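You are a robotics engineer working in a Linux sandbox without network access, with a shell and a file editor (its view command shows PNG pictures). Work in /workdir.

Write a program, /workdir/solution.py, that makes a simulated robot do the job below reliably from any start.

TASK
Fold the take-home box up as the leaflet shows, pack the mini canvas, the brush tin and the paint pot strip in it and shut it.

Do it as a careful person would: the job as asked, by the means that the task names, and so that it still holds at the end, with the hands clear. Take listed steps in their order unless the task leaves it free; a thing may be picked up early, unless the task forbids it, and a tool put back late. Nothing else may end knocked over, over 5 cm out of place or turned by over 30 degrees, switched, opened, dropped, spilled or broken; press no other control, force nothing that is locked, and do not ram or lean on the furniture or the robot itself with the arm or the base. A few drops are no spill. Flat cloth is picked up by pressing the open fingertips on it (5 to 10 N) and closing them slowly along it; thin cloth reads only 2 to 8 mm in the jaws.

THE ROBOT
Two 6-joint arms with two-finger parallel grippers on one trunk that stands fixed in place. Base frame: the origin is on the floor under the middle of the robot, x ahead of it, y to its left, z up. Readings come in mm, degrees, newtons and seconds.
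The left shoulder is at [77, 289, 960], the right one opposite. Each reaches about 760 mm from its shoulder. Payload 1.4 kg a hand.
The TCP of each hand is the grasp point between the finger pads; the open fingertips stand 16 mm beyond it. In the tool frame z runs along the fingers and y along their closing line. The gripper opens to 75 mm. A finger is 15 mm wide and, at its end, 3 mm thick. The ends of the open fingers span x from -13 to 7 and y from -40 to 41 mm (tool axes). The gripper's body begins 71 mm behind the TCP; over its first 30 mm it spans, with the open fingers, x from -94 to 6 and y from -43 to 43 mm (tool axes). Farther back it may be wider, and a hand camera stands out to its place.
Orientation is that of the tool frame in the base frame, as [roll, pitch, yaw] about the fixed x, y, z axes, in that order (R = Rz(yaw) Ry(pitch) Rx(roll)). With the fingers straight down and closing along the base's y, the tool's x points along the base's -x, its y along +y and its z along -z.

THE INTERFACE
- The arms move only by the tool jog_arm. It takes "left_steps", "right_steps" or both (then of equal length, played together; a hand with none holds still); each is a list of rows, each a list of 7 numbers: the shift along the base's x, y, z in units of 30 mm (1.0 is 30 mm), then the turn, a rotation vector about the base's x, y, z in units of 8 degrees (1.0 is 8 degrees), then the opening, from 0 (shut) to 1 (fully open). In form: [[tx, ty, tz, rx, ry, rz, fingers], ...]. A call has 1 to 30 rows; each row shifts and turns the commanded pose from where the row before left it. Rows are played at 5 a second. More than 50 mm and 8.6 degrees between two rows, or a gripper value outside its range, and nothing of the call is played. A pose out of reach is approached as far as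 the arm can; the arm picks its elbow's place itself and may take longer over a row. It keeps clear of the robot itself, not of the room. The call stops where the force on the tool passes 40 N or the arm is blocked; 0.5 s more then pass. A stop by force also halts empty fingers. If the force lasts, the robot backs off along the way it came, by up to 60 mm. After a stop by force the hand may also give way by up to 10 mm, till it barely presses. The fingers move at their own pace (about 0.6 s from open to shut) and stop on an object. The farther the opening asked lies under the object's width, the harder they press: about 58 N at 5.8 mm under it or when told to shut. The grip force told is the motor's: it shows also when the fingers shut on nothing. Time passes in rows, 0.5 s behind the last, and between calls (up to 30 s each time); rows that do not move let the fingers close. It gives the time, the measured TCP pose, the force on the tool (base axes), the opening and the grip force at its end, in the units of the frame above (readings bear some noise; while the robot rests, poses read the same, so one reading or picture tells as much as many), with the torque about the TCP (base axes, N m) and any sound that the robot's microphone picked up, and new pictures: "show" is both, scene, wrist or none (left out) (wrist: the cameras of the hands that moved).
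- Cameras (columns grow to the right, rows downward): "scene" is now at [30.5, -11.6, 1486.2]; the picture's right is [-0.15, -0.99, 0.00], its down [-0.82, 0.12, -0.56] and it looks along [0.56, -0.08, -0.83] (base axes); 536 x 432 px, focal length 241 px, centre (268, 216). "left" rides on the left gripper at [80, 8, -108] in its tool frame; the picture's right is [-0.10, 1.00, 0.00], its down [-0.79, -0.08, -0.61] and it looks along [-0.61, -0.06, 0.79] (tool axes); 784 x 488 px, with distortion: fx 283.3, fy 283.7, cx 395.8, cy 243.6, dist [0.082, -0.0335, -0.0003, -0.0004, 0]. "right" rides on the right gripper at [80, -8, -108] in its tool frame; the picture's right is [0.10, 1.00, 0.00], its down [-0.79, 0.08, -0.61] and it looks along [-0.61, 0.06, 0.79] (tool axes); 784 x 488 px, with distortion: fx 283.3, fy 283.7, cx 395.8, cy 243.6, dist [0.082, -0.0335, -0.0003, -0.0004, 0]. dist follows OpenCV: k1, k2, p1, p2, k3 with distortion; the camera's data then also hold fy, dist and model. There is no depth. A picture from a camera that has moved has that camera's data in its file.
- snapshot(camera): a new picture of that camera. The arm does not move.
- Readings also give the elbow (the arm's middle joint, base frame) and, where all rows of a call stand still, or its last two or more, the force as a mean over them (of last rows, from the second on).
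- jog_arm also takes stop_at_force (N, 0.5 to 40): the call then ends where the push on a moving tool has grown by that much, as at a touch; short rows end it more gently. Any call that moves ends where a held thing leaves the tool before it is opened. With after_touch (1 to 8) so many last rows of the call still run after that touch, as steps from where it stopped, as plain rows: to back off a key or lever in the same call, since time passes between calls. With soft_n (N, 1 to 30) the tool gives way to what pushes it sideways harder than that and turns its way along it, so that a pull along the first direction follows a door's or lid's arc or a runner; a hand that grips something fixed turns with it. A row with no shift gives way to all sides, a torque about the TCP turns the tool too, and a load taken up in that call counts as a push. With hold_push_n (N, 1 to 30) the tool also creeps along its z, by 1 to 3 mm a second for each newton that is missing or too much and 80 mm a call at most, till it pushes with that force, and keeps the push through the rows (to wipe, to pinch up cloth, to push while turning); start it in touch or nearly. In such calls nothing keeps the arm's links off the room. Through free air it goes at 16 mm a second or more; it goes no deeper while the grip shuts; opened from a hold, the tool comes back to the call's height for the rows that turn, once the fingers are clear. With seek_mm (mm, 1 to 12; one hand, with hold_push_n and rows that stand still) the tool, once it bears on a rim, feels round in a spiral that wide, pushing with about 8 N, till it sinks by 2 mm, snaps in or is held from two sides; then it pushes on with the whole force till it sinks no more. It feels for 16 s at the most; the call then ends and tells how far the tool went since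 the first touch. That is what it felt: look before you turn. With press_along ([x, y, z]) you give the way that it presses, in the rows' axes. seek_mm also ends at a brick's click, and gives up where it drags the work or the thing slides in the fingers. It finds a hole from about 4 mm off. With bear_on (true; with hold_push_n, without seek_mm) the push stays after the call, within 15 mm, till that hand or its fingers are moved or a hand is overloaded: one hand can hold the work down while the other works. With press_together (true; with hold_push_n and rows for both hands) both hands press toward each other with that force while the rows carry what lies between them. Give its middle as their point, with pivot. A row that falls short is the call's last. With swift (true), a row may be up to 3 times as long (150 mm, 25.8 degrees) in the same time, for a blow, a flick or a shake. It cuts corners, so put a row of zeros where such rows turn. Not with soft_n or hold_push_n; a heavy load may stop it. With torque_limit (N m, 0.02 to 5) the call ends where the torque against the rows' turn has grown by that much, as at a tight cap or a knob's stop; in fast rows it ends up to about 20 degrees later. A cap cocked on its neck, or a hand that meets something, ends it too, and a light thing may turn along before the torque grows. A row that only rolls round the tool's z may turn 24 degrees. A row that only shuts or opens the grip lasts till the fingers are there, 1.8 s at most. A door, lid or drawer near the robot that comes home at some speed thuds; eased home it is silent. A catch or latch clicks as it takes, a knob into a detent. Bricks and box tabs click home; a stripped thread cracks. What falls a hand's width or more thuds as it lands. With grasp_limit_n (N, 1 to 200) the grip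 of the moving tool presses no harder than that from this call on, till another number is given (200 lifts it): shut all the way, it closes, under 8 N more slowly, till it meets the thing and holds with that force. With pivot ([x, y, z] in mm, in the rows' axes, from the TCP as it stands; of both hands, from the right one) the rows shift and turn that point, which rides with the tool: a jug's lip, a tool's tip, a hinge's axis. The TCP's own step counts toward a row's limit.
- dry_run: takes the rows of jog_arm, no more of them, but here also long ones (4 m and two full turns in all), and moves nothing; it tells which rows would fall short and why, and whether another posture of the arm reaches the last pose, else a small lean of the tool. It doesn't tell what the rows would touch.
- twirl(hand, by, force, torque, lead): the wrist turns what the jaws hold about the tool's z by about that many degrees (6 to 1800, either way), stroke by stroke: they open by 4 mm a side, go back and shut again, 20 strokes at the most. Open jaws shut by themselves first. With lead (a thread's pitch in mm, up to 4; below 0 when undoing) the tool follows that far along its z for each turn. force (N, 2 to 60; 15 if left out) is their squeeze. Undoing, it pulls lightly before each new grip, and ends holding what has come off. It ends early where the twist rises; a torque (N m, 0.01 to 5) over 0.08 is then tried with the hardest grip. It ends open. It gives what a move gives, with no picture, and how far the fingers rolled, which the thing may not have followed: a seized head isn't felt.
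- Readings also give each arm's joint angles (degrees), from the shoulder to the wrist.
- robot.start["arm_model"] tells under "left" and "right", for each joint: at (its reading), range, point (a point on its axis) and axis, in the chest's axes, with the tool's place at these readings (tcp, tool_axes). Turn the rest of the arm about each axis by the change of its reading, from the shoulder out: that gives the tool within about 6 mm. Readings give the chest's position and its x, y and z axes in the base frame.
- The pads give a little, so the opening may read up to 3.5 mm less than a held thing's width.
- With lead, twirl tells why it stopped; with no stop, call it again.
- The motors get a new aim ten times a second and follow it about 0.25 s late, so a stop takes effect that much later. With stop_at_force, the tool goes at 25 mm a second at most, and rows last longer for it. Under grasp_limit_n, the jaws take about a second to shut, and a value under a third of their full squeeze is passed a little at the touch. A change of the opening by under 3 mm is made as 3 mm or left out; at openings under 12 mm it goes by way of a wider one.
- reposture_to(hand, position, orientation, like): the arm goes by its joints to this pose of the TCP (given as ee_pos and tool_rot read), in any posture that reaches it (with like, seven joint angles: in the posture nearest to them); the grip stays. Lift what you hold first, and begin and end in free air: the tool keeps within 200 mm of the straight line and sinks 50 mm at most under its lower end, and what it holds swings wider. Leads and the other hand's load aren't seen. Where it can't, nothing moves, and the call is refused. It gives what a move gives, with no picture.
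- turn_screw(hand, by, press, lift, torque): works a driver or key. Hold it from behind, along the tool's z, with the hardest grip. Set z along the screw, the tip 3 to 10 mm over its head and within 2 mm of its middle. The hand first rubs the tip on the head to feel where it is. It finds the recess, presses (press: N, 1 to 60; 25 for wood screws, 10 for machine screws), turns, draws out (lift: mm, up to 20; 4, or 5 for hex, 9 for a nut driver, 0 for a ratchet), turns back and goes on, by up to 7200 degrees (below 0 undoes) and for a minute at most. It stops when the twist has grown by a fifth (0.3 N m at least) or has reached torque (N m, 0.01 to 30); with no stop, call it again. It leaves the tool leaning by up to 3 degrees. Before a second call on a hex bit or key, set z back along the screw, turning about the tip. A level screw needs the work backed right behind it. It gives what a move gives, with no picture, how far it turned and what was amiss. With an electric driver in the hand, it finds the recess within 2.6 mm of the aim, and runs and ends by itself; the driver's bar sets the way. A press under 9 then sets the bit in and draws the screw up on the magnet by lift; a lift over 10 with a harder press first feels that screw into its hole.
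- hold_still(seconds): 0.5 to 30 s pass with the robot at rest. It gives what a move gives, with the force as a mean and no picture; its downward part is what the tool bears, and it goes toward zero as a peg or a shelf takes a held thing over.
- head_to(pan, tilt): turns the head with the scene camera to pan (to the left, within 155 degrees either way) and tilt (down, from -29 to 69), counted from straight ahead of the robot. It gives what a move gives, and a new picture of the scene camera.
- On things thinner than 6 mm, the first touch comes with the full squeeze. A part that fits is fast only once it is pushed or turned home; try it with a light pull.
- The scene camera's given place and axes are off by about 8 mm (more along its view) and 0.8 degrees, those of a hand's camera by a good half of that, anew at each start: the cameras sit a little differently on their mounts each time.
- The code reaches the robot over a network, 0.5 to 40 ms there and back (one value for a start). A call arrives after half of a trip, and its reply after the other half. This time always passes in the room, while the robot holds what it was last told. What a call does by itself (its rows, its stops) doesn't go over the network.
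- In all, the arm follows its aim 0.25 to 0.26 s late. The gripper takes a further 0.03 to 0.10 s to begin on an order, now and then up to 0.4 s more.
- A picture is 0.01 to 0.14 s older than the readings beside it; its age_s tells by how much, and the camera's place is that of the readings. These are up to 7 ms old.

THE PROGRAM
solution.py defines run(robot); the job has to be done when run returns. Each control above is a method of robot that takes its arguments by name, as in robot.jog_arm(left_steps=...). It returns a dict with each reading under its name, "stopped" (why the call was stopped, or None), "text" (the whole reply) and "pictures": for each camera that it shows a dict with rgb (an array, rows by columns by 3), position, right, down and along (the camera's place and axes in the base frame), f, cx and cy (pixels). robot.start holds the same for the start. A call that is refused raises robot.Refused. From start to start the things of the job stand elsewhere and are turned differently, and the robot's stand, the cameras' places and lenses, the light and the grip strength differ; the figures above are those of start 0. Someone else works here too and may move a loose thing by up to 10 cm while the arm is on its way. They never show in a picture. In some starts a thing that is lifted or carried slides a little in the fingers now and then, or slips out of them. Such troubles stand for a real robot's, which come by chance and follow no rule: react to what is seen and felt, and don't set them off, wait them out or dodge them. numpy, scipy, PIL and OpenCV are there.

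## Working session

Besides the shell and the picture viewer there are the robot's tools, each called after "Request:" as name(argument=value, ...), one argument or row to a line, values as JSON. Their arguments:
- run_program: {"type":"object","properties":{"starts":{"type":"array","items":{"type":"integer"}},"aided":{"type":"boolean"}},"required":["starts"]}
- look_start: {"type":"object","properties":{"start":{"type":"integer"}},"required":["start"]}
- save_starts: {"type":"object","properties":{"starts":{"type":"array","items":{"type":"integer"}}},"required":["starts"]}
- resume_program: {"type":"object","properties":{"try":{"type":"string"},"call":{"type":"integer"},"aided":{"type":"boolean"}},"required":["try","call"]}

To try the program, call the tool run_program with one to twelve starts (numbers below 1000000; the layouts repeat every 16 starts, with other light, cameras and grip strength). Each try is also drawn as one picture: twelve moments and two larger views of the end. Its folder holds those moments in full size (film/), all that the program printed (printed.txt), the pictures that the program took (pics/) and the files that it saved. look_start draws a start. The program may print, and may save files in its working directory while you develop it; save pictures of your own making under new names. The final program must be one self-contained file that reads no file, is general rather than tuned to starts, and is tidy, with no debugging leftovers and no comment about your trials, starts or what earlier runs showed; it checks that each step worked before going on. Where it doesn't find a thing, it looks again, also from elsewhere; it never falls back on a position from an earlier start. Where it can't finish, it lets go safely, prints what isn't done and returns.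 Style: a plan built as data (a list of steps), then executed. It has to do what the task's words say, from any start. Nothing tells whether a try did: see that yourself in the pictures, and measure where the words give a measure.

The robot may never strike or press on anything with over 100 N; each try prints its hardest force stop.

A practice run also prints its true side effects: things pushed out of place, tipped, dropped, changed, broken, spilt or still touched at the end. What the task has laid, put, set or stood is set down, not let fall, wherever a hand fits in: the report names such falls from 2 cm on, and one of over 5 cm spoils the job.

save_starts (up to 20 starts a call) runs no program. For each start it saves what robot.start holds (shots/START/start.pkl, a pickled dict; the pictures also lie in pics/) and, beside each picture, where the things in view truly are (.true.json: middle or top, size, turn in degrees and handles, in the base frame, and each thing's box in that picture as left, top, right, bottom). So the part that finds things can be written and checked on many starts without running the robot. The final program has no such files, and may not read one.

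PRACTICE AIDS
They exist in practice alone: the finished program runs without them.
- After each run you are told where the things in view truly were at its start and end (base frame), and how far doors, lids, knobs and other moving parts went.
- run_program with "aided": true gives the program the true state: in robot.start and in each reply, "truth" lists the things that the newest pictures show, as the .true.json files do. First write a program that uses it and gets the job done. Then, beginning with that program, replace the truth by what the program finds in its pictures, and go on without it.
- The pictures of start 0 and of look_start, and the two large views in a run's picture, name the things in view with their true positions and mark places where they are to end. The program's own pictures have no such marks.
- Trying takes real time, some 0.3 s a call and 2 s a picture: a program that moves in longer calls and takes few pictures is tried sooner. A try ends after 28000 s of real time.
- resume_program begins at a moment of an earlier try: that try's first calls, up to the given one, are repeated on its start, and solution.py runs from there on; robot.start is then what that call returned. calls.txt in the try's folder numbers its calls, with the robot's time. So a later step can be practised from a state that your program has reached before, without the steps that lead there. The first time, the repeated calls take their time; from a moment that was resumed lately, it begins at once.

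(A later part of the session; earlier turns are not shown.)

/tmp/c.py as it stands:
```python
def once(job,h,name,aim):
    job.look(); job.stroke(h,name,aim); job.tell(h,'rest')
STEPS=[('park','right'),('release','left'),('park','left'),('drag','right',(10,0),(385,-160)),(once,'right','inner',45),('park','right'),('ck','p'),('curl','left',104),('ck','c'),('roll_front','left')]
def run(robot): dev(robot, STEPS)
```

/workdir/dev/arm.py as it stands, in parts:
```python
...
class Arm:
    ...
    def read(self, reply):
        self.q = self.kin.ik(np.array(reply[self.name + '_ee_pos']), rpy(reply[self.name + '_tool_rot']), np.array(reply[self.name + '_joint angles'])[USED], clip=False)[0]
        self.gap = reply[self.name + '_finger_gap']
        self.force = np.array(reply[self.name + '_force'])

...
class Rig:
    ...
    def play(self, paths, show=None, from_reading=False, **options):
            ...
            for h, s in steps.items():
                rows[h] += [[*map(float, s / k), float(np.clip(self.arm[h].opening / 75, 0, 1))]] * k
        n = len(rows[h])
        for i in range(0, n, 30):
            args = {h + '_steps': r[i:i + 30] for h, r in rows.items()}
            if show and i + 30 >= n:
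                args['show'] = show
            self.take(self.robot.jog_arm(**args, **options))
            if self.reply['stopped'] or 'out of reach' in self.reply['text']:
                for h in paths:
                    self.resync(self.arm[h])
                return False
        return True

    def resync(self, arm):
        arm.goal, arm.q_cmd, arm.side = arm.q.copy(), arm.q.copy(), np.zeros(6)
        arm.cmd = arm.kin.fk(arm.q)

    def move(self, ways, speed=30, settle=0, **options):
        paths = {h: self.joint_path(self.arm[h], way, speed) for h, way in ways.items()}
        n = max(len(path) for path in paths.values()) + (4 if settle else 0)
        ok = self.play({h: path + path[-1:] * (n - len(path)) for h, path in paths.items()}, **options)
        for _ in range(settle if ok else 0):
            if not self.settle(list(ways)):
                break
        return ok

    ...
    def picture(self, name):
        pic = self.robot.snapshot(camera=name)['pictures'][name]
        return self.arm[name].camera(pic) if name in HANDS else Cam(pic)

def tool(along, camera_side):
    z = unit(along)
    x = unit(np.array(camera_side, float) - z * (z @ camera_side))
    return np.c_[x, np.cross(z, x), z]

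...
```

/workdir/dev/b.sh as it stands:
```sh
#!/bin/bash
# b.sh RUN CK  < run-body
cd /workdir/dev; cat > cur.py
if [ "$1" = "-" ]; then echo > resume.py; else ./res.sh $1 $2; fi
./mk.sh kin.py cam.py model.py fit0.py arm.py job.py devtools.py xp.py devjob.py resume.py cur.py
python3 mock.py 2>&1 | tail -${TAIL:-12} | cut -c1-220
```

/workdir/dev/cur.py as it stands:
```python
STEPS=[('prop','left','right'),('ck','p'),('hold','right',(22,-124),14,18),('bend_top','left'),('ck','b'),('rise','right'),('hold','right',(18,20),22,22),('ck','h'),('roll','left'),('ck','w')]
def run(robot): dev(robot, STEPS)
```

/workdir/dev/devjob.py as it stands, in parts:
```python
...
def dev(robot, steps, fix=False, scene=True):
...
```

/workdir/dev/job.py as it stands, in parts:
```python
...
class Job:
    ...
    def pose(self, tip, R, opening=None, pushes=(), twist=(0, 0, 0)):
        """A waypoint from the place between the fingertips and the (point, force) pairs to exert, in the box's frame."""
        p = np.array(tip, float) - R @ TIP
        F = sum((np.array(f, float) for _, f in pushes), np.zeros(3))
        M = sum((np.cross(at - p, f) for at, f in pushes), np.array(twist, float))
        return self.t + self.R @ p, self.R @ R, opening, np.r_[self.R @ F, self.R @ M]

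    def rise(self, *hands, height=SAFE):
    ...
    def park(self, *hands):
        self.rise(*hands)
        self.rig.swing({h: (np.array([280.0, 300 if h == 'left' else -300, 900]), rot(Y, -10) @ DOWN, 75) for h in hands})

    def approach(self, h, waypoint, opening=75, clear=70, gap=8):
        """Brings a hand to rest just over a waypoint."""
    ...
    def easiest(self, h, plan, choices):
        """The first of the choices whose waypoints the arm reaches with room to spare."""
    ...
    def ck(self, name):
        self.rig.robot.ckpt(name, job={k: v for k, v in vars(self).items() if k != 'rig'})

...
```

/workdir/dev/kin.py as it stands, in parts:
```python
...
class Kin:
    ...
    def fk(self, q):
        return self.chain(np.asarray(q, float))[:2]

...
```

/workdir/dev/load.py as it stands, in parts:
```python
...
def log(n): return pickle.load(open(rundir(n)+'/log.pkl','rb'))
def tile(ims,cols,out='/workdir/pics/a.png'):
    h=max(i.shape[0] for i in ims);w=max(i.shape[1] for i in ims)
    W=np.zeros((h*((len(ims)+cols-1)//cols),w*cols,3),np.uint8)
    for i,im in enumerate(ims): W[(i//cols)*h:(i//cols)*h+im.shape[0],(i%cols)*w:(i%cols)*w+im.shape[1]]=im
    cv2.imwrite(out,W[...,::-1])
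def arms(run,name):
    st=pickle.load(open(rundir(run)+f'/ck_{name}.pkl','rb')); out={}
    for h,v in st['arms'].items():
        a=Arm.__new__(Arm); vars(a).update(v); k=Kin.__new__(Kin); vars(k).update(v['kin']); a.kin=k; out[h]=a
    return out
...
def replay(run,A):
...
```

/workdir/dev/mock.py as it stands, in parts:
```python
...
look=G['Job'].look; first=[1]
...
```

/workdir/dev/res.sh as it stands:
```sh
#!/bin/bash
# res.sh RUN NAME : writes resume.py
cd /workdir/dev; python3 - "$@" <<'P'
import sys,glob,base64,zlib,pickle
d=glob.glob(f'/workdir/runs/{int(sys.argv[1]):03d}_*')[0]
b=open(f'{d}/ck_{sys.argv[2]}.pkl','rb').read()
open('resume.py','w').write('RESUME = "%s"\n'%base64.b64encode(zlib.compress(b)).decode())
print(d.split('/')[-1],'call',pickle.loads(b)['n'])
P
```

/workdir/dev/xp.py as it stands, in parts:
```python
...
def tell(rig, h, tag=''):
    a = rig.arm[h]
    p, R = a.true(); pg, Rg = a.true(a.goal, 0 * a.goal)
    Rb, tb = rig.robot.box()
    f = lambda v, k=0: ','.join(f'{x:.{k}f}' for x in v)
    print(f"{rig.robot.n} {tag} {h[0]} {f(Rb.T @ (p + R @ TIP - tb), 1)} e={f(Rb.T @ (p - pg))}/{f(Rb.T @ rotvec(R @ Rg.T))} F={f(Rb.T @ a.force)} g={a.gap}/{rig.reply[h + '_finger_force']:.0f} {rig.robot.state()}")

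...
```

Request:
resume_program(
  try="049_start3",
  call=186,
  aided=true,
)

```text
start 3: the program ran to its end; ended at 569 s after 86 calls; force stops 0; side effects: kit box is still touched; kit box front is still touched; kit box inner is still touched; picture: runs/051_start3/film.png
truly, at the start (base frame, mm): take-home box middle [417.0, -124.0, 731.0], turned 177.0 degrees; mini canvas middle [399.0, 162.0, 738.0], turned -160.0 degrees; take-home box inside top [417.0, -126.0, 733.0], turned 177.0 degrees; brush tin middle [417.0, 246.0, 738.0], turned 3.0 degrees; paint pot strip middle [281.0, 88.0, 739.0], turned -134.0 degrees; take-home box inner wall middle [427.0, 54.0, 731.0], turned to -0.0 degrees (shut 90.0, open 0.0); take-home box right side middle [304.0, -118.0, 731.0], turned to 0.0 degrees (shut 90.0, open 0.0); take-home box wall top middle [425.0, 24.0, 731.0], turned to -0.0 degrees (shut 90.0, open 0.0); take-home box right front ear middle [311.0, 0.0, 731.0], turned to -0.0 degrees (shut 90.0, open 0.0); take-home box front wall middle [423.0, -6.0, 731.0], turned to -0.0 degrees (shut 90.0, open 0.0); take-home box right back ear middle [298.0, -235.0, 731.0], turned to 0.0 degrees (shut 90.0, open 0.0); take-home box back wall middle [411.0, -242.0, 731.0], turned to -0.0 degrees (shut 90.0, open 0.0); take-home box left front ear middle [536.0, -12.0, 731.0], turned to -0.0 degrees (shut 90.0, open 0.0); take-home box left side middle [530.0, -130.0, 731.0], turned to 0.0 degrees (shut 90.0, open 0.0); box leaflet middle [657.0, 44.0, 863.0], turned -90.0 degrees; take-home box right lid wing middle [302.0, -353.0, 731.0], turned to 0.0 degrees (shut 90.0, open 0.0)
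truly, at the end (base frame, mm): take-home box middle [382.0, -177.0, 731.0], turned -179.0 degrees; mini canvas middle [415.0, 93.0, 738.0], turned -152.0 degrees; take-home box inside top [382.0, -178.0, 733.0], turned -179.0 degrees; brush tin middle [417.0, 246.0, 738.0], turned 3.0 degrees; paint pot strip middle [281.0, 88.0, 739.0], turned -134.0 degrees; take-home box wall top middle [381.0, -87.0, 785.0], turned to 88.2 degrees (shut 90.0, open 0.0); take-home box inner wall middle [381.0, -99.0, 760.0], turned to 75.2 degrees (shut 90.0, open 0.0); take-home box front wall middle [381.0, -84.0, 758.0], turned to 88.8 degrees (shut 90.0, open 0.0); take-home box right front ear middle [323.0, -89.0, 758.0], turned to 89.5 degrees (shut 90.0, open 0.0); take-home box right back ear middle [326.0, -268.0, 758.0], turned to 86.2 degrees (shut 90.0, open 0.0); take-home box right side middle [295.0, -178.0, 758.0], turned to 89.1 degrees (shut 90.0, open 0.0); take-home box back wall middle [385.0, -295.0, 732.0], turned to 0.1 degrees (shut 90.0, open 0.0); take-home box left back ear middle [442.0, -268.0, 758.0], turned to 81.8 degrees (shut 90.0, open 0.0); take-home box left side middle [469.0, -175.0, 758.0], turned to 89.1 degrees (shut 90.0, open 0.0); take-home box lid middle [387.0, -408.0, 732.0], turned to -0.1 degrees (shut 90.0, open 0.0); take-home box right lid wing middle [284.0, -413.0, 732.0], turned to 0.1 degrees (shut 90.0, open 0.0)
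truly, parts that move: take-home box inner wall turns from 90 (shut) to 0 (open) degrees: -0 at the start, -0 to 75.2 on the way, 75.2 at the end; take-home box right side turns from 90 (shut) to 0 (open) degrees: 0 at the start, 0 to 91.2 on the way, 89.1 at the end; take-home box wall top turns from 90 (shut) to 0 (open) degrees: -0 at the start, -0 to 96.2 on the way, 88.2 at the end; take-home box right front ear turns from 90 (shut) to 0 (open) degrees: -0 at the start, -0 to 104.9 on the way, 89.5 at the end; take-home box front wall turns from 90 (shut) to 0 (open) degrees: -0 at the start, -0 to 88.9 on the way, 88.8 at the end; take-home box right back ear turns from 90 (shut) to 0 (open) degrees: 0 at the start, 0 to 86.3 on the way, 86.2 at the end; take-home box back wall turns from 90 (shut) to 0 (open) degrees: -0 at the start, -0.2 to 2.1 on the way, 0.1 at the end; take-home box left front ear turns from 90 (shut) to 0 (open) degrees: -0 at the start, -0 to 109.6 on the way, 89.5 at the end
194 lifted r 87.9,14.4,50.0 e=5,2,-2/-0,0,0 F=1,0,0 g=2.1/50 sideN=85 sideF=78 fearN=83 fearF=75 bearN=86 bearF=82 back=2 box=386,-162,749,-177,6
199 under l 6.7,-193.1,12.0 e=-4,-3,-2/-1,0,1 F=2,-2,2 g=0.0/39 box=381,-171,748,-179,6
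CKPT p 201
205 hold r 22.2,-126.5,3.0 e=-0,-1,-1/0,-0,0 F=4,0,21 g=0.0/38 sideN=81 top=14 inner=12 back=-0 box=383,-174,732,-179,0
220 up l 18.2,-147.9,45.9 e=-0,1,3/1,1,-1 F=0,-2,1 g=0.0/39 sideF=80 top=82 inner=9
CKPT b 222
227 hold r 16.1,20.5,3.2 e=-2,0,-1/0,0,-0 F=1,2,25 g=0.0/38 sideN=79 top=46 inner=1
CKPT h 227
248 up l 14.9,-100.5,49.7 e=-4,3,4/1,0,-0 F=-2,-4,7 g=0.0/39 sideF=74 fearN=88 fearF=88 front=82 box=382,-177,731,-179,0
CKPT u 248
250 open l 17.9,-89.7,62.3 e=-0,-3,-4/-1,-1,0 F=1,-2,-2 g=50.1/0 fearF=86 front=79 top=51
252 curl 60 l 18.4,-83.3,59.7 e=-0,-2,-3/-0,-1,-0 F=2,-3,2 g=50.3/0 sideF=76 fearF=92 front=80 top=62 inner=4
254 curl 75 l 17.7,-81.1,57.7 e=-1,-3,-0/-1,-0,0 F=2,-2,4 g=47.5/1 sideF=78 fearN=94 fearF=98 front=82 top=68 inner=7
256 curl 90 l 18.6,-75.6,55.2 e=0,1,3/0,-1,1 F=2,-1,6 g=47.6/2 sideN=83 sideF=81 fearN=105 fearF=110 front=88 top=70 inner=9
258 curl 100 l 16.4,-77.5,45.0 e=-2,-1,-4/-1,-0,0 F=2,1,9 g=45.1/2 sideN=91 sideF=92 fearN=104 fearF=108 front=86 top=89 inner=13
260 curl 110 l 16.5,-77.0,44.9 e=-2,-0,1/-0,-0,1 F=2,1,12 g=45.2/2 
262 curl 120 l 16.5,-76.2,44.7 e=-2,1,6/0,-0,1 F=3,1,14 g=42.0/4 fearF=106 inner=14
264 curl 130 l 17.4,-76.1,44.3 e=-1,3,11/0,-0,0 F=2,-1,13 g=40.5/13 fearN=102 top=87 inner=18
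266 curl 145 l 17.5,-77.2,44.7 e=-1,4,17/1,-1,0 F=0,0,13 g=34.3/13 fearN=101 fearF=104 top=75 inner=37
268 curl 160 l 17.6,-83.2,29.4 e=-1,2,4/0,-1,0 F=2,-1,5 g=24.5/0 sideF=90 fearN=90 fearF=90 front=89 top=96 inner=53
   ! 269 stopped in row 4 (left hand): the held thing left the tool; the commanded pose is now the  []
270 curl 170 l 15.9,-84.2,28.9 e=-0,1,1/0,0,0 F=1,-2,2 g=17.9/7 inner=64
272 curl 180 l 16.5,-85.2,27.8 e=-2,5,6/2,1,-0 F=-2,5,2 g=15.8/29 sideN=89 top=88 inner=75
CKPT w 272
sideN=89 sideF=89 fearN=90 fearF=90 bearN=86 bearF=82 front=89 top=88 inner=75 box=382,-177,731,-179,0
```

```bash
cd /workdir/dev; TAIL=30 ./b.sh 51 w <<'E'
def test(job):
    rig=job.rig; h='left'; arm=rig.arm[h]
    def show(tag):
        rig.picture(h); job.tell(h,tag)
    V=tool(-Z,X)
    show('start')
    rig.move({h:[job.pose([18,-86,28.],V,18)]*2},speed=8); show('upright')
    for g in (14,11,8,0):
        rig.move({h:[job.pose([18,-88,26.],V,g)]*6}); show(f'g{g}')
    rig.robot.hold_still(seconds=3); show('wait')
    job.ck('s')
    rig.move({h:[job.pose([18,-88,26.],V,50)]*6}); show('open')
STEPS=[(test,)]
def run(robot): dev(robot, STEPS)
E
```

```text
051_start3 call 272

mock ok: sim 18s cpu 0.1s
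```

Request:
resume_program(
  try="051_start3",
  call=272,
  aided=true,
)

```text
start 3: the program ran to its end; ended at 583 s after 16 calls; force stops 0; side effects: kit box inner is still touched; picture: runs/052_start3/film.png
truly, at the start (base frame, mm): take-home box middle [417.0, -124.0, 731.0], turned 177.0 degrees; mini canvas middle [399.0, 162.0, 738.0], turned -160.0 degrees; take-home box inside top [417.0, -126.0, 733.0], turned 177.0 degrees; brush tin middle [417.0, 246.0, 738.0], turned 3.0 degrees; paint pot strip middle [281.0, 88.0, 739.0], turned -134.0 degrees; take-home box inner wall middle [427.0, 54.0, 731.0], turned to -0.0 degrees (shut 90.0, open 0.0); take-home box right side middle [304.0, -118.0, 731.0], turned to 0.0 degrees (shut 90.0, open 0.0); take-home box wall top middle [425.0, 24.0, 731.0], turned to -0.0 degrees (shut 90.0, open 0.0); take-home box right front ear middle [311.0, 0.0, 731.0], turned to -0.0 degrees (shut 90.0, open 0.0); take-home box front wall middle [423.0, -6.0, 731.0], turned to -0.0 degrees (shut 90.0, open 0.0); take-home box right back ear middle [298.0, -235.0, 731.0], turned to 0.0 degrees (shut 90.0, open 0.0); take-home box back wall middle [411.0, -242.0, 731.0], turned to -0.0 degrees (shut 90.0, open 0.0); take-home box left front ear middle [536.0, -12.0, 731.0], turned to -0.0 degrees (shut 90.0, open 0.0); take-home box left side middle [530.0, -130.0, 731.0], turned to 0.0 degrees (shut 90.0, open 0.0); box leaflet middle [657.0, 44.0, 863.0], turned -90.0 degrees; take-home box right lid wing middle [302.0, -353.0, 731.0], turned to 0.0 degrees (shut 90.0, open 0.0)
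truly, at the end (base frame, mm): take-home box middle [383.0, -175.0, 731.0], turned -179.0 degrees; mini canvas middle [415.0, 93.0, 738.0], turned -152.0 degrees; take-home box inside top [383.0, -177.0, 733.0], turned -179.0 degrees; brush tin middle [417.0, 246.0, 738.0], turned 3.0 degrees; paint pot strip middle [281.0, 88.0, 739.0], turned -134.0 degrees; take-home box wall top middle [382.0, -84.0, 786.0], turned to 71.0 degrees (shut 90.0, open 0.0); take-home box inner wall middle [383.0, -107.0, 770.0], turned to 63.5 degrees (shut 90.0, open 0.0); take-home box front wall middle [382.0, -82.0, 758.0], turned to 86.7 degrees (shut 90.0, open 0.0); take-home box right front ear middle [324.0, -88.0, 759.0], turned to 89.3 degrees (shut 90.0, open 0.0); take-home box right back ear middle [326.0, -266.0, 759.0], turned to 86.1 degrees (shut 90.0, open 0.0); take-home box right side middle [296.0, -176.0, 758.0], turned to 87.8 degrees (shut 90.0, open 0.0); take-home box back wall middle [385.0, -294.0, 731.0], turned to -0.0 degrees (shut 90.0, open 0.0); take-home box left back ear middle [443.0, -267.0, 759.0], turned to 81.8 degrees (shut 90.0, open 0.0); take-home box left side middle [471.0, -174.0, 758.0], turned to 87.8 degrees (shut 90.0, open 0.0); take-home box lid middle [386.0, -407.0, 731.0], turned to 0.0 degrees (shut 90.0, open 0.0); take-home box right lid wing middle [283.0, -411.0, 732.0], turned to 0.1 degrees (shut 90.0, open 0.0)
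truly, parts that move: take-home box inner wall turns from 90 (shut) to 0 (open) degrees: -0 at the start, -0 to 87.2 on the way, 63.5 at the end; take-home box right side turns from 90 (shut) to 0 (open) degrees: 0 at the start, 0 to 91.2 on the way, 87.8 at the end; take-home box wall top turns from 90 (shut) to 0 (open) degrees: -0 at the start, -0 to 96.2 on the way, 71 at the end; take-home box right front ear turns from 90 (shut) to 0 (open) degrees: -0 at the start, -0 to 104.9 on the way, 89.3 at the end; take-home box front wall turns from 90 (shut) to 0 (open) degrees: -0 at the start, -0 to 90.1 on the way, 86.7 at the end; take-home box right back ear turns from 90 (shut) to 0 (open) degrees: 0 at the start, 0 to 86.3 on the way, 86.1 at the end; take-home box back wall turns from 90 (shut) to 0 (open) degrees: -0 at the start, -0.2 to 2.1 on the way, -0 at the end; take-home box left front ear turns from 90 (shut) to 0 (open) degrees: -0 at the start, -0 to 109.6 on the way, 89.3 at the end
274 start l 16.5,-85.2,27.8 e=-2,5,6/2,1,-0 F=-2,5,2 g=15.8/29 sideN=89 sideF=89 fearN=90 fearF=90 bearN=86 bearF=82 front=89 top=88 inner=75 box=382,-177,731,-179,0
276 upright l 17.5,-83.4,30.5 e=0,2,3/0,0,-0 F=4,-6,1 g=18.6/3 top=91 inner=67
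278 g14 l 15.5,-83.9,30.7 e=-2,3,5/1,1,-0 F=-4,5,0 g=15.9/14 top=88 inner=74
280 g11 l 16.6,-85.0,30.7 e=-2,3,5/1,1,-0 F=1,-1,-0 g=15.2/27 top=85 inner=79
282 g8 l 16.3,-84.9,31.2 e=-2,3,5/1,1,-0 F=1,-1,1 g=14.4/50 front=90 top=82 inner=83
284 g0 l 15.9,-84.7,31.4 e=-2,3,5/1,1,-0 F=2,-2,1 g=14.2/51 inner=84
286 wait l 15.9,-84.7,31.4 e=-2,3,5/1,1,-0 F=2,-2,1 g=14.2/51 top=79 inner=87
CKPT s 286
288 open l 14.9,-82.7,29.6 e=-3,3,4/1,1,-0 F=1,-0,0 g=49.7/0 sideN=88 sideF=88 front=87 top=71 inner=64 box=383,-175,731,-179,0
sideN=88 sideF=88 fearN=89 fearF=89 bearN=86 bearF=82 front=87 top=71 inner=64 box=383,-175,731,-179,0
```

```bash
cd /workdir/dev; TAIL=30 ./b.sh 52 s <<'E'
def test(job):
    rig=job.rig; h='left'; arm=rig.arm[h]
    def show(tag):
        rig.picture(h); job.tell(h,tag)
    V=tool(-Z,X)
    rig.picture('right'); show('start')
    rig.move({h:[job.pose([18,-83,28.],V,26)]*4+[job.pose([18,-82,10.],V,26)]},speed=6,settle=1); show('low')
    job.ck('low')
    for g in (22,18,14,10,0):
        rig.move({h:[job.pose([18,-86,10.],V,g)]*6}); show(f'g{g}')
    rig.robot.hold_still(seconds=3); show('wait')
    tip=np.array([18,-86,10.])
    for F in (4,8):
        rig.move({h:[job.pose(tip,V,0,[(tip,F*Z)])]*5}); show(f'F{F}')
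    rig.picture('right')
    rig.move({h:[job.pose([18,-88,12.],V,0)]*3+[job.pose([18,-88,12.],V,40)]*6}); show('open')
STEPS=[(test,)]
def run(robot): dev(robot, STEPS)
E
```

```text
052_start3 call 286

mock ok: sim 27s cpu 0.2s
```

Request:
resume_program(
  try="052_start3",
  call=286,
  aided=true,
)

```text
start 3: the program ran to its end; ended at 603 s after 25 calls; force stops 0; side effects: none; picture: runs/053_start3/film.png
truly, at the start (base frame, mm): take-home box middle [417.0, -124.0, 731.0], turned 177.0 degrees; mini canvas middle [399.0, 162.0, 738.0], turned -160.0 degrees; take-home box inside top [417.0, -126.0, 733.0], turned 177.0 degrees; brush tin middle [417.0, 246.0, 738.0], turned 3.0 degrees; paint pot strip middle [281.0, 88.0, 739.0], turned -134.0 degrees; take-home box inner wall middle [427.0, 54.0, 731.0], turned to -0.0 degrees (shut 90.0, open 0.0); take-home box right side middle [304.0, -118.0, 731.0], turned to 0.0 degrees (shut 90.0, open 0.0); take-home box wall top middle [425.0, 24.0, 731.0], turned to -0.0 degrees (shut 90.0, open 0.0); take-home box right front ear middle [311.0, 0.0, 731.0], turned to -0.0 degrees (shut 90.0, open 0.0); take-home box front wall middle [423.0, -6.0, 731.0], turned to -0.0 degrees (shut 90.0, open 0.0); take-home box right back ear middle [298.0, -235.0, 731.0], turned to 0.0 degrees (shut 90.0, open 0.0); take-home box back wall middle [411.0, -242.0, 731.0], turned to -0.0 degrees (shut 90.0, open 0.0); take-home box left front ear middle [536.0, -12.0, 731.0], turned to -0.0 degrees (shut 90.0, open 0.0); take-home box left side middle [530.0, -130.0, 731.0], turned to 0.0 degrees (shut 90.0, open 0.0); box leaflet middle [657.0, 44.0, 863.0], turned -90.0 degrees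; take-home box right lid wing middle [302.0, -353.0, 731.0], turned to 0.0 degrees (shut 90.0, open 0.0)
truly, at the end (base frame, mm): take-home box middle [382.0, -174.0, 731.0], turned -179.0 degrees; mini canvas middle [415.0, 93.0, 738.0], turned -152.0 degrees; take-home box inside top [382.0, -175.0, 733.0], turned -179.0 degrees; brush tin middle [417.0, 246.0, 738.0], turned 3.0 degrees; paint pot strip middle [281.0, 88.0, 739.0], turned -134.0 degrees; take-home box inner wall middle [381.0, -89.0, 760.0], turned to 106.2 degrees (shut 90.0, open 0.0); take-home box front wall middle [381.0, -82.0, 758.0], turned to 89.8 degrees (shut 90.0, open 0.0); take-home box wall top middle [381.0, -85.0, 786.0], turned to 72.7 degrees (shut 90.0, open 0.0); take-home box right front ear middle [323.0, -86.0, 759.0], turned to 89.6 degrees (shut 90.0, open 0.0); take-home box right back ear middle [326.0, -265.0, 759.0], turned to 85.8 degrees (shut 90.0, open 0.0); take-home box right side middle [295.0, -175.0, 758.0], turned to 88.4 degrees (shut 90.0, open 0.0); take-home box back wall middle [384.0, -292.0, 732.0], turned to 0.1 degrees (shut 90.0, open 0.0); take-home box left back ear middle [442.0, -265.0, 759.0], turned to 81.5 degrees (shut 90.0, open 0.0); take-home box left side middle [470.0, -172.0, 758.0], turned to 88.4 degrees (shut 90.0, open 0.0); take-home box lid middle [386.0, -405.0, 732.0], turned to -0.1 degrees (shut 90.0, open 0.0); take-home box right lid wing middle [283.0, -410.0, 732.0], turned to 0.1 degrees (shut 90.0, open 0.0)
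truly, parts that move: take-home box inner wall turns from 90 (shut) to 0 (open) degrees: -0 at the start, -0 to 109.4 on the way, 106.2 at the end; take-home box right side turns from 90 (shut) to 0 (open) degrees: 0 at the start, 0 to 89.2 on the way, 88.4 at the end; take-home box wall top turns from 90 (shut) to 0 (open) degrees: -0 at the start, -0 to 90.8 on the way, 72.7 at the end; take-home box right front ear turns from 90 (shut) to 0 (open) degrees: -0 at the start, -0 to 90.1 on the way, 89.6 at the end; take-home box front wall turns from 90 (shut) to 0 (open) degrees: -0 at the start, -0 to 90.1 on the way, 89.8 at the end; take-home box right back ear turns from 90 (shut) to 0 (open) degrees: 0 at the start, 0 to 86.2 on the way, 85.8 at the end; take-home box back wall turns from 90 (shut) to 0 (open) degrees: -0 at the start, -0 to 3.5 on the way, 0.1 at the end; take-home box left front ear turns from 90 (shut) to 0 (open) degrees: -0 at the start, -0 to -0 on the way, -0 at the end
289 start l 15.9,-84.7,31.4 e=-2,3,5/1,1,-0 F=2,-2,1 g=14.2/50 sideN=89 sideF=89 fearN=90 fearF=90 bearN=86 bearF=82 front=90 top=79 inner=87 box=383,-177,732,-179,0
292 low l 18.2,-79.4,3.3 e=1,-1,-7/0,-0,-0 F=2,-3,1 g=25.9/1 front=89 top=84 inner=78 box=383,-173,731,-179,0
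CKPT low 292
294 g22 l 17.2,-81.8,3.8 e=-0,2,-6/0,0,-0 F=-4,6,-2 g=21.0/6 top=82 inner=85 box=383,-175,732,-179,0
296 g18 l 18.0,-83.2,3.6 e=-0,1,-6/0,-0,-0 F=-1,2,0 g=18.5/7 top=77 inner=93
   ! 297 stopped in row 2 (left hand): the held thing left the tool; the commanded pose is now the  []
298 g14 l 19.3,-86.3,3.7 e=0,0,0/0,0,0 F=-1,-2,-1 g=13.1/8 top=70 inner=105
   ! 299 stopped in row 4 (left hand): the held thing left the tool; the commanded pose is now the  []
300 g10 l 19.4,-86.5,5.8 e=0,0,0/0,0,0 F=-0,0,-1 g=10.0/9 front=90 inner=109
302 g0 l 18.7,-88.6,6.8 e=1,-3,-3/-1,-0,0 F=-1,1,-3 g=8.5/42 top=73 inner=108
304 wait l 18.7,-87.6,6.8 e=1,-3,-3/-1,-0,0 F=-1,1,-3 g=8.5/42 
306 F4 l 19.0,-88.7,9.0 e=2,-4,-1/-1,-0,-0 F=0,-2,-5 g=8.5/42 back=2 box=383,-175,734,-179,2
308 F8 l 18.6,-87.0,16.7 e=3,-7,7/-2,-1,-0 F=1,-1,-8 g=8.7/44 top=71 inner=109 back=4 box=381,-170,739,-179,4
311 open l 16.7,-85.0,8.4 e=0,0,-4/0,0,-0 F=-3,4,-1 g=39.6/0 top=73 inner=106 back=0 box=382,-174,731,-179,0
sideN=88 sideF=88 fearN=90 fearF=90 bearN=86 bearF=82 front=90 top=73 inner=106 box=382,-174,731,-179,0
```

```bash
cd /workdir; python3 - <<'E'
exec(open('/workdir/dev/load.py').read())
L=log(53)
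ks=set()
for d in L: ks|=set(d)
print(ks)
for d in L:
    if d['stopped']: print(d['n'],d['stopped'])
ims=[d['pictures']['right']['rgb'] for d in L if 'right' in d.get('pictures',{})]
tile(ims,2)
E
cat runs/053_start3/calls.txt | tail -26 | cut -c1-200
```

```text
{'right_joint angles', 'taken', 'left_force', 'chest axes', 'left_tool_rot', 'left_mean force', 'left_elbow', 'stopped in row 2 (left hand)', 'left_moment', 'right_force', 'right_elbow', 'right_tool_rot', 'time_s', 'left_finger_gap', 'arms', 'stopped', 'right_ee_pos', 'head pan, tilt', 'right_finger_force', 'left_joint angles', 'truth', 'right_moment', 'right_finger_gap', 'pictures', 'chest position', 'stops so far', "left joints allow a turn about the tool's z of", 'left_ee_pos', 'right_mean force', 'n', 'stopped in row 4 (left hand)', 'call', 'left_finger_force', 'kw'}
297 stopped in row 2 (left hand): the held thing left the tool; the commanded pose is now the measured one
299 stopped in row 4 (left hand): the held thing left the tool; the commanded pose is now the measured one
286 581.1 s snapshot
287 581.1 s snapshot
288 581.1 s snapshot
289 581.1 s snapshot
290 584.1 s jog_arm
291 585.4 s jog_arm
292 585.4 s snapshot
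293 587.1 s jog_arm
294 587.1 s snapshot
295 588.9 s jog_arm
296 588.9 s snapshot
297 590.2 s jog_arm
298 590.2 s snapshot
299 591.7 s jog_arm
300 591.8 s snapshot
301 593.5 s jog_arm
302 593.5 s snapshot
303 597.0 s hold_still
304 597.0 s snapshot
305 598.6 s jog_arm
306 598.6 s snapshot
307 600.1 s jog_arm
308 600.1 s snapshot
309 600.2 s snapshot
310 602.9 s jog_arm
311 602.9 s snapshot
```

View /workdir/pics/a.png

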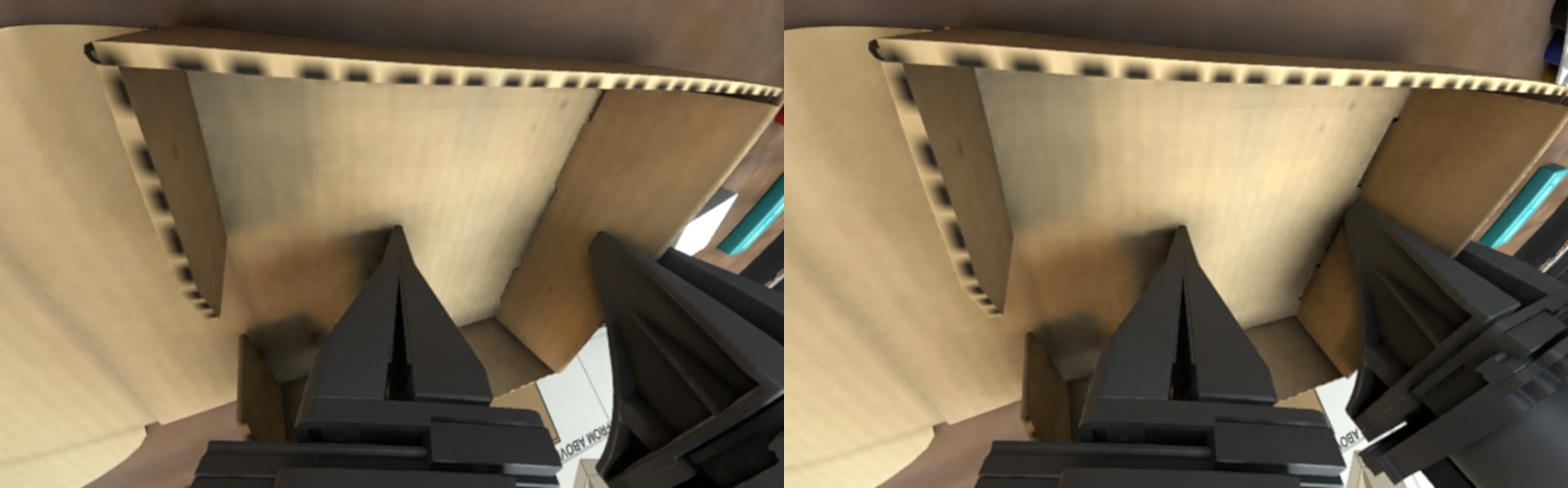

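```bash
cd /workdir/dev; TAIL=30 ./b.sh 53 low <<'E'
def test(job):
    rig=job.rig; h='left'; arm=rig.arm[h]
    def show(tag):
        rig.picture(h); job.tell(h,tag)
    V=tool(-Z,X)
    for g in (22,18,14,10,0):
        rig.move({h:[job.pose([18,-86,8.],V,g)]*6})
    print(rig.reply['text'][:900])
    rig.move({h:[job.pose([18,-88,12.],V,0)]*3+[job.pose([18,-88,12.],V,40)]*6}); show('open')
    job.rise(h,height=80); job.park('right'); job.look(); job.ck('t')
    R=job.easiest(h,lambda R:[job.pose([0,-88,57],R)],[tool(-Z,s*Y) for s in (-1,1)])
    tip=np.array([0,-88,57.])
    job.approach(h,job.pose(tip,R),50,clear=80,gap=10); show('over')
    for F in (0,8,16,24,30,34):
        rig.move({h:[job.pose(tip,R,50,[(tip,-F*Z)])]*5},speed=5); show(f'F{F}')
    rig.robot.hold_still(seconds=4); show('wait')
    rig.move({h:[job.pose(tip,R,50),job.pose(tip+30*Z,R,50)]}); show('off')
    job.park(h); job.ck('f')
STEPS=[(test,)]
def run(robot): dev(robot, STEPS)
E
```

```text
053_start3 call 292
time_s
   choice 1 -23
Traceback (most recent call last):
  File "/workdir/dev/mock.py", line 60, in <module>
    t=time.time(); G['run'](Fake()); print(f'mock ok: sim {T[0]:.0f}s cpu {time.time()-t:.1f}s')
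                   ~~~~~~~~^^^^^^^^
  File "solution.py", line 1057, in run
    def run(robot): dev(robot, STEPS)
                    ~~~^^^^^^^^^^^^^^
  File "solution.py", line 1027, in dev
    step[0](job, *step[1:])
    ~~~~~~~^^^^^^^^^^^^^^^^
  File "solution.py", line 1050, in test
    job.approach(h,job.pose(tip,R),50,clear=80,gap=10); show('over')
    ~~~~~~~~~~~~^^^^^^^^^^^^^^^^^^^^^^^^^^^^^^^^^^^^^^
  File "solution.py", line 619, in approach
    self.rig.swing({h: (np.r_[p[:2], max(p[2] + gap, TABLE + clear + 16)], R, opening)})
    ~~~~~~~~~~~~~~^^^^^^^^^^^^^^^^^^^^^^^^^^^^^^^^^^^^^^^^^^^^^^^^^^^^^^^^^^^^^^^^^^^^^^
  File "solution.py", line 511, in swing
    raise Trouble(f'the {h} hand cannot reach {np.round(p)} {q}')
x.Trouble: the left hand cannot reach [382. -83. 826.] [ 46.3  47.8  71.   59.1  87.1 140.6]
```

```bash
cd /workdir/dev; sed -e "s/job.rise(h,height=80); job.park('right'); job.look(); job.ck('t')/job.park(h); job.rise('right',height=80); h='right'; job.look(); job.ck('t')/" cur.py > /tmp/c.py; TAIL=30 ./b.sh 53 low < /tmp/c.py
```

```text
053_start3 call 292
time_s

mock ok: sim 49s cpu 0.4s
```

Request:
resume_program(
  try="053_start3",
  call=292,
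  aided=true,
)

```text
start 3: the program ran to its end; ended at 631 s after 33 calls; force stops 0; side effects: none; picture: runs/054_start3/film.png
truly, at the start (base frame, mm): take-home box middle [417.0, -124.0, 731.0], turned 177.0 degrees; mini canvas middle [399.0, 162.0, 738.0], turned -160.0 degrees; take-home box inside top [417.0, -126.0, 733.0], turned 177.0 degrees; brush tin middle [417.0, 246.0, 738.0], turned 3.0 degrees; paint pot strip middle [281.0, 88.0, 739.0], turned -134.0 degrees; take-home box inner wall middle [427.0, 54.0, 731.0], turned to -0.0 degrees (shut 90.0, open 0.0); take-home box right side middle [304.0, -118.0, 731.0], turned to 0.0 degrees (shut 90.0, open 0.0); take-home box wall top middle [425.0, 24.0, 731.0], turned to -0.0 degrees (shut 90.0, open 0.0); take-home box right front ear middle [311.0, 0.0, 731.0], turned to -0.0 degrees (shut 90.0, open 0.0); take-home box front wall middle [423.0, -6.0, 731.0], turned to -0.0 degrees (shut 90.0, open 0.0); take-home box right back ear middle [298.0, -235.0, 731.0], turned to 0.0 degrees (shut 90.0, open 0.0); take-home box back wall middle [411.0, -242.0, 731.0], turned to -0.0 degrees (shut 90.0, open 0.0); take-home box left front ear middle [536.0, -12.0, 731.0], turned to -0.0 degrees (shut 90.0, open 0.0); take-home box left side middle [530.0, -130.0, 731.0], turned to 0.0 degrees (shut 90.0, open 0.0); box leaflet middle [657.0, 44.0, 863.0], turned -90.0 degrees; take-home box right lid wing middle [302.0, -353.0, 731.0], turned to 0.0 degrees (shut 90.0, open 0.0)
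truly, at the end (base frame, mm): take-home box middle [381.0, -171.0, 732.0], turned -179.0 degrees; mini canvas middle [415.0, 93.0, 738.0], turned -152.0 degrees; take-home box inside top [381.0, -172.0, 733.0], turned -179.0 degrees; brush tin middle [417.0, 246.0, 738.0], turned 3.0 degrees; paint pot strip middle [281.0, 88.0, 739.0], turned -134.0 degrees; take-home box right back ear middle [325.0, -262.0, 759.0], turned to 85.8 degrees (shut 90.0, open 0.0); take-home box right side middle [294.0, -173.0, 758.0], turned to 88.5 degrees (shut 90.0, open 0.0); take-home box back wall middle [384.0, -289.0, 732.0], turned to -0.0 degrees (shut 90.0, open 0.0); take-home box left back ear middle [441.0, -262.0, 759.0], turned to 81.5 degrees (shut 90.0, open 0.0); take-home box right lid wing middle [284.0, -408.0, 732.0], turned to 0.1 degrees (shut 90.0, open 0.0); take-home box lid middle [386.0, -402.0, 731.0], turned to 0.0 degrees (shut 90.0, open 0.0); take-home box wall top middle [379.0, -82.0, 786.0], turned to 73.0 degrees (shut 90.0, open 0.0); take-home box right front ear middle [321.0, -84.0, 759.0], turned to 89.6 degrees (shut 90.0, open 0.0); take-home box left side middle [468.0, -169.0, 758.0], turned to 88.5 degrees (shut 90.0, open 0.0); take-home box inner wall middle [379.0, -86.0, 760.0], turned to 105.9 degrees (shut 90.0, open 0.0); take-home box front wall middle [379.0, -79.0, 758.0], turned to 89.8 degrees (shut 90.0, open 0.0)
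truly, parts that move: take-home box inner wall turns from 90 (shut) to 0 (open) degrees: -0 at the start, -0 to 109 on the way, 105.9 at the end; take-home box right side turns from 90 (shut) to 0 (open) degrees: 0 at the start, 0 to 88.7 on the way, 88.5 at the end; take-home box wall top turns from 90 (shut) to 0 (open) degrees: -0 at the start, -0 to 83.9 on the way, 73 at the end; take-home box right front ear turns from 90 (shut) to 0 (open) degrees: -0 at the start, -0 to 90.1 on the way, 89.6 at the end; take-home box front wall turns from 90 (shut) to 0 (open) degrees: -0 at the start, -0 to 90.1 on the way, 89.8 at the end; take-home box right back ear turns from 90 (shut) to 0 (open) degrees: 0 at the start, 0 to 86.1 on the way, 85.8 at the end; take-home box back wall turns from 90 (shut) to 0 (open) degrees: -0 at the start, -0 to 0.7 on the way, -0 at the end; take-home box left front ear turns from 90 (shut) to 0 (open) degrees: -0 at the start, -0 to -0 on the way, -0 at the end
   ! 296 stopped in row 2 (left hand): the held thing left the tool; the commanded pose is now the  []
time_s: 593.6
left_ee_pos: [358.9, -95.9, 760.0]
left_tool_rot: [-177.1, -1.2, -175.5]
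left_force: [1.2, -0.5, -2.6]
left_mean force: [0.68, 0.12, -2.23]
left_moment: [0.01, 0.09, -0.05]
left_finger_gap: 8.5
left_finger_force: 39.3
left_joint angles: [48.0, 69.8, 0.0, 45.9, 62.8, 87.3, 52.6]
left_elbow: [238.9, 101.0, 1051.1]
right_ee_pos: [369.3, -203.4, 749.8]
right_tool_rot: [157.0, -3.0, 176.8]
right_force: [-1.5, 0.2, 2.9]
right_mean force: [0.01, -0.29, 1.09]
right_moment: [-0.02, -0.09, 0.01]
right_finger_gap: 0.0
right_finger_force: 37.7
right_joint angles: [4.6, 40.0, 0.0, 111.9, 27.8, 66.9, 8.5]
right_elbow: [249.0, -285.0, 1162.1]
left joints allow a turn about the tool's z of: [60.0, -60.0]
chest position: [0.0, 0.1, 959.9]
chest axes: [[1.0, 0.0, 0.0], [0.0, 1.0, 0.0], [0.0, 0.0, 1.0]]
head pan, tilt: [8.6, 64.6]
stops so far: 1, the hardest at 40 N
300 open l 19.0,-88.2,7.2 e=3,-2,-5/-1,-0,-0 F=-3,3,-1 g=39.5/0 sideN=88 sideF=88 fearN=90 fearF=90 bearN=86 bearF=82 front=90 top=73 inner=106 box=381,-171,732,-179,0
CKPT t 303
307 over r -15.9,-115.1,114.6 e=-18,-27,48/-1,-7,-1 F=-2,-2,1 g=49.6/0 
309 F0 r -13.7,-113.7,104.0 e=-16,-25,47/-1,-7,-1 F=-1,1,1 g=49.6/0 
311 F8 r -7.9,-110.0,87.8 e=-11,-22,31/-0,-8,-1 F=-1,1,2 g=49.6/0 
313 F16 r 2.1,-108.2,70.1 e=-1,-20,13/-0,-11,-1 F=0,-0,0 g=49.6/0 
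315 F24 r 12.8,-106.1,52.3 e=9,-18,-5/-0,-13,-2 F=0,1,1 g=49.6/0 
317 F30 r 22.6,-103.7,38.2 e=18,-15,-19/-0,-15,-2 F=1,2,0 g=49.6/0 
319 F34 r 27.3,-103.2,32.4 e=23,-15,-25/-0,-16,-2 F=1,1,0 g=49.6/0 
321 wait r 27.3,-103.2,32.4 e=23,-15,-25/-0,-16,-2 F=1,1,0 g=49.6/0 
323 off r -15.5,-115.1,132.8 e=-18,-27,46/-0,-8,-1 F=-0,-0,-1 g=49.6/0 
CKPT f 325
sideN=88 sideF=88 fearN=90 fearF=90 bearN=86 bearF=82 front=90 top=73 inner=106 box=381,-171,732,-179,0
```

```bash
cd /workdir/dev; python3 - <<'E'
s=open('arm.py').read()
old=s[s.index("            if self.reply['stopped'] or 'out of reach'"):s.index("    def move(self, ways")]
new='''            if self.reply['stopped'] or 'out of reach' in self.reply['text']:
                self.recover(paths)
                return False
        return True

    def recover(self, moved):
        """A stop sets both hands' aims to where they are; a hand that only held something takes up its push again."""
        for h, arm in self.arm.items():
            if h in moved or self.reply['stopped']:
                arm.cmd = arm.kin.fk(arm.q)
            if h in moved:
                arm.goal, arm.q_cmd, arm.side, arm.load = arm.q.copy(), arm.q.copy(), np.zeros(6), np.zeros(6)
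        for h, arm in self.arm.items():
            if h not in moved and self.reply['stopped']:
                self.play({h: [(arm.goal, arm.opening, arm.load * s) for s in (0.25, 0.5, 0.75, 1)]})

'''
s=s.replace(old,new)
open('arm.py','w').write(s)
E
TAIL=30 ./b.sh 53 low <<'E'
def test(job):
    rig=job.rig; h='left'; arm=rig.arm[h]
    r=rig.arm['right']; r.cmd=r.kin.fk(r.q); r.goal=r.q.copy(); r.load=np.zeros(6); r.side*=0
    def show(tag):
        rig.picture(h); job.tell(h,tag)
    V=tool(-Z,X)
    for g in (22,18,14,10,0):
        rig.move({h:[job.pose([18,-86,8.],V,g)]*6})
    rig.move({h:[job.pose([18,-88,12.],V,0)]*3+[job.pose([18,-88,12.],V,40)]*6}); show('open')
    job.park(h); job.rise('right',height=80); h='right'; job.look(); job.ck('t')
    R=job.easiest(h,lambda R:[job.pose([0,-88,57],R)],[tool(-Z,s*Y) for s in (-1,1)])
    tip=np.array([0,-88,57.])
    job.approach(h,job.pose(tip,R),50,clear=80,gap=10); show('over')
    for F in (0,8,16,24,30,34):
        rig.move({h:[job.pose(tip,R,50,[(tip,-F*Z)])]*5},speed=5); show(f'F{F}')
    rig.robot.hold_still(seconds=4); show('wait')
    rig.move({h:[job.pose(tip,R,50),job.pose(tip+30*Z,R,50)]}); show('off')
    job.park(h); job.ck('f')
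STEPS=[(test,)]
def run(robot): dev(robot, STEPS)
E
```

```text
053_start3 call 292

mock ok: sim 48s cpu 0.4s
```

Request:
resume_program(
  try="053_start3",
  call=292,
  aided=true,
)

```text
start 3: the program ran to its end; ended at 632 s after 34 calls; force stops 0; side effects: none; picture: runs/055_start3/film.png
truly, at the start (base frame, mm): take-home box middle [417.0, -124.0, 731.0], turned 177.0 degrees; mini canvas middle [399.0, 162.0, 738.0], turned -160.0 degrees; take-home box inside top [417.0, -126.0, 733.0], turned 177.0 degrees; brush tin middle [417.0, 246.0, 738.0], turned 3.0 degrees; paint pot strip middle [281.0, 88.0, 739.0], turned -134.0 degrees; take-home box inner wall middle [427.0, 54.0, 731.0], turned to -0.0 degrees (shut 90.0, open 0.0); take-home box right side middle [304.0, -118.0, 731.0], turned to 0.0 degrees (shut 90.0, open 0.0); take-home box wall top middle [425.0, 24.0, 731.0], turned to -0.0 degrees (shut 90.0, open 0.0); take-home box right front ear middle [311.0, 0.0, 731.0], turned to -0.0 degrees (shut 90.0, open 0.0); take-home box front wall middle [423.0, -6.0, 731.0], turned to -0.0 degrees (shut 90.0, open 0.0); take-home box right back ear middle [298.0, -235.0, 731.0], turned to 0.0 degrees (shut 90.0, open 0.0); take-home box back wall middle [411.0, -242.0, 731.0], turned to -0.0 degrees (shut 90.0, open 0.0); take-home box left front ear middle [536.0, -12.0, 731.0], turned to -0.0 degrees (shut 90.0, open 0.0); take-home box left side middle [530.0, -130.0, 731.0], turned to 0.0 degrees (shut 90.0, open 0.0); box leaflet middle [657.0, 44.0, 863.0], turned -90.0 degrees; take-home box right lid wing middle [302.0, -353.0, 731.0], turned to 0.0 degrees (shut 90.0, open 0.0)
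truly, at the end (base frame, mm): take-home box middle [382.0, -171.0, 731.0], turned -179.0 degrees; mini canvas middle [415.0, 93.0, 738.0], turned -152.0 degrees; take-home box inside top [382.0, -173.0, 733.0], turned -179.0 degrees; brush tin middle [417.0, 246.0, 738.0], turned 3.0 degrees; paint pot strip middle [281.0, 88.0, 739.0], turned -134.0 degrees; take-home box right back ear middle [326.0, -263.0, 759.0], turned to 85.8 degrees (shut 90.0, open 0.0); take-home box right side middle [294.0, -173.0, 758.0], turned to 88.3 degrees (shut 90.0, open 0.0); take-home box back wall middle [384.0, -289.0, 731.0], turned to 0.0 degrees (shut 90.0, open 0.0); take-home box right lid wing middle [284.0, -408.0, 732.0], turned to 0.1 degrees (shut 90.0, open 0.0); take-home box left back ear middle [442.0, -262.0, 759.0], turned to 81.5 degrees (shut 90.0, open 0.0); take-home box lid middle [387.0, -402.0, 731.0], turned to -0.0 degrees (shut 90.0, open 0.0); take-home box right front ear middle [322.0, -84.0, 759.0], turned to 89.6 degrees (shut 90.0, open 0.0); take-home box wall top middle [380.0, -83.0, 786.0], turned to 70.1 degrees (shut 90.0, open 0.0); take-home box left side middle [469.0, -169.0, 758.0], turned to 88.3 degrees (shut 90.0, open 0.0); take-home box inner wall middle [380.0, -88.0, 761.0], turned to 105.5 degrees (shut 90.0, open 0.0); take-home box front wall middle [380.0, -79.0, 758.0], turned to 89.6 degrees (shut 90.0, open 0.0)
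truly, parts that move: take-home box inner wall turns from 90 (shut) to 0 (open) degrees: -0 at the start, -0 to 109.1 on the way, 105.5 at the end; take-home box right side turns from 90 (shut) to 0 (open) degrees: 0 at the start, 0 to 88.7 on the way, 88.3 at the end; take-home box wall top turns from 90 (shut) to 0 (open) degrees: -0 at the start, -0 to 83.9 on the way, 70.1 at the end; take-home box right front ear turns from 90 (shut) to 0 (open) degrees: -0 at the start, -0 to 89.9 on the way, 89.6 at the end; take-home box front wall turns from 90 (shut) to 0 (open) degrees: -0 at the start, -0 to 90 on the way, 89.6 at the end; take-home box right back ear turns from 90 (shut) to 0 (open) degrees: 0 at the start, 0 to 85.9 on the way, 85.8 at the end; take-home box back wall turns from 90 (shut) to 0 (open) degrees: -0 at the start, -0 to 0.4 on the way, 0 at the end; take-home box left front ear turns from 90 (shut) to 0 (open) degrees: -0 at the start, -0 to -0 on the way, -0 at the end
   ! 296 stopped in row 2 (left hand): the held thing left the tool; the commanded pose is now the  []
301 open l 18.2,-86.6,10.4 e=2,-1,-2/-0,-0,0 F=-3,5,-2 g=39.5/0 sideN=88 sideF=88 fearN=90 fearF=90 bearN=86 bearF=82 front=90 top=70 inner=106 box=382,-171,731,-179,0
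CKPT t 304
308 over r 0.1,-90.2,69.4 e=-1,-2,2/-0,1,0 F=1,0,1 g=50.1/0 
310 F0 r 1.1,-88.6,58.1 e=0,-1,1/-0,0,0 F=1,0,2 g=50.1/0 
312 F8 r 1.5,-89.0,57.8 e=0,-1,1/-0,0,0 F=1,-0,11 g=50.0/0 
314 F16 r 1.4,-89.2,57.7 e=0,-1,1/-0,0,0 F=2,1,19 g=50.0/0 
316 F24 r 1.9,-88.8,57.6 e=1,-1,1/-0,0,0 F=1,0,27 g=50.0/0 inner=105
318 F30 r 4.7,-86.3,53.3 e=3,1,-4/0,-0,0 F=2,-0,32 g=50.0/0 
320 F34 r 4.7,-86.2,53.4 e=3,1,-4/1,-1,0 F=-0,-1,38 g=50.0/0 
322 wait r 4.7,-86.2,53.4 e=3,1,-4/1,-1,0 F=-0,-1,38 g=50.0/0 
324 off r 4.1,-85.9,87.5 e=3,2,0/0,-0,0 F=0,-0,-1 g=50.1/0 
CKPT f 326
sideN=88 sideF=88 fearN=90 fearF=90 bearN=86 bearF=82 front=90 top=70 inner=106 box=382,-171,731,-179,0
```

```bash
cd /workdir; python3 - <<'E'
exec(open('/workdir/dev/load.py').read())
A=arms(28,'e')
out=[]
for d,B,ang in replay(8,A) if False else []: pass
L=log(8)
for d in L:
    if 'left' in d.get('pictures',{}): print(d['n'],d['left_ee_pos']); out.append(d['pictures']['left']['rgb'])
L=log(55)
ims=[d['pictures']['right']['rgb'] for d in L if 'right' in d.get('pictures',{})]
tile([out[1],out[2],ims[0],ims[-1]],2)
E
```

```text
Traceback (most recent call last):
  File "<stdin>", line 7, in <module>
KeyError: 'left_ee_pos'
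```

View /workdir/pics/a.png

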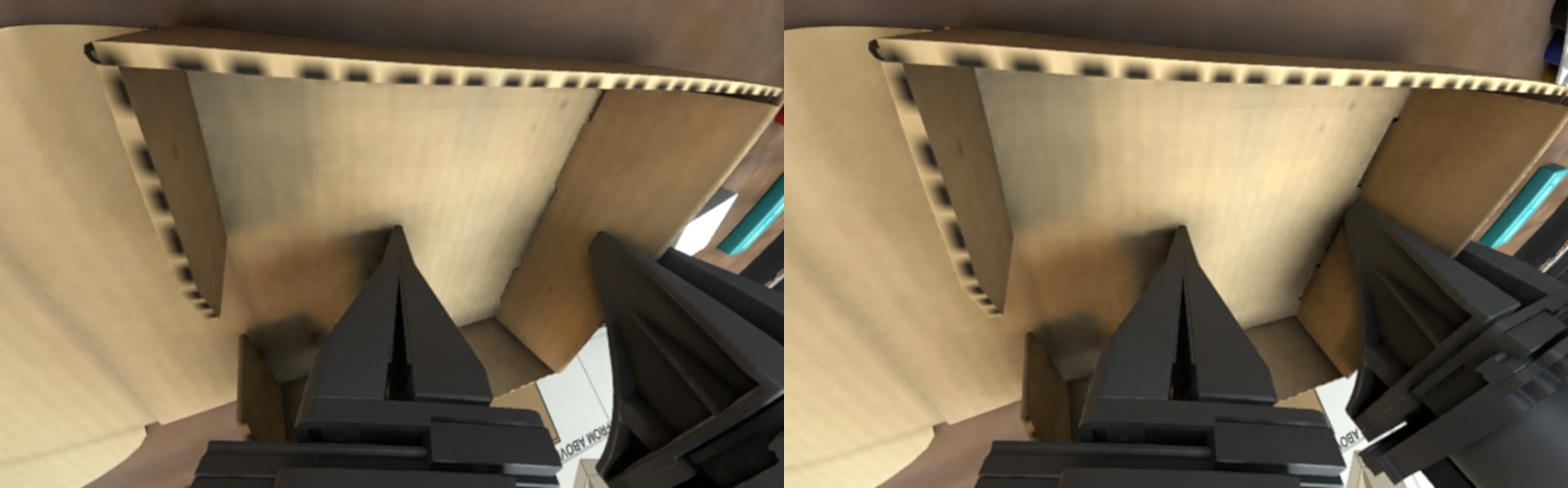

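```bash
cd /workdir; python3 - <<'E'
exec(open('/workdir/dev/load.py').read())
out=[d['pictures']['left']['rgb'] for d in log(8) if 'left' in d.get('pictures',{})]
ims=[d['pictures']['right']['rgb'] for d in log(55) if 'right' in d.get('pictures',{})]
tile([out[1],out[2],ims[0],ims[-1]],2)
E
```

```text
(no output)
```

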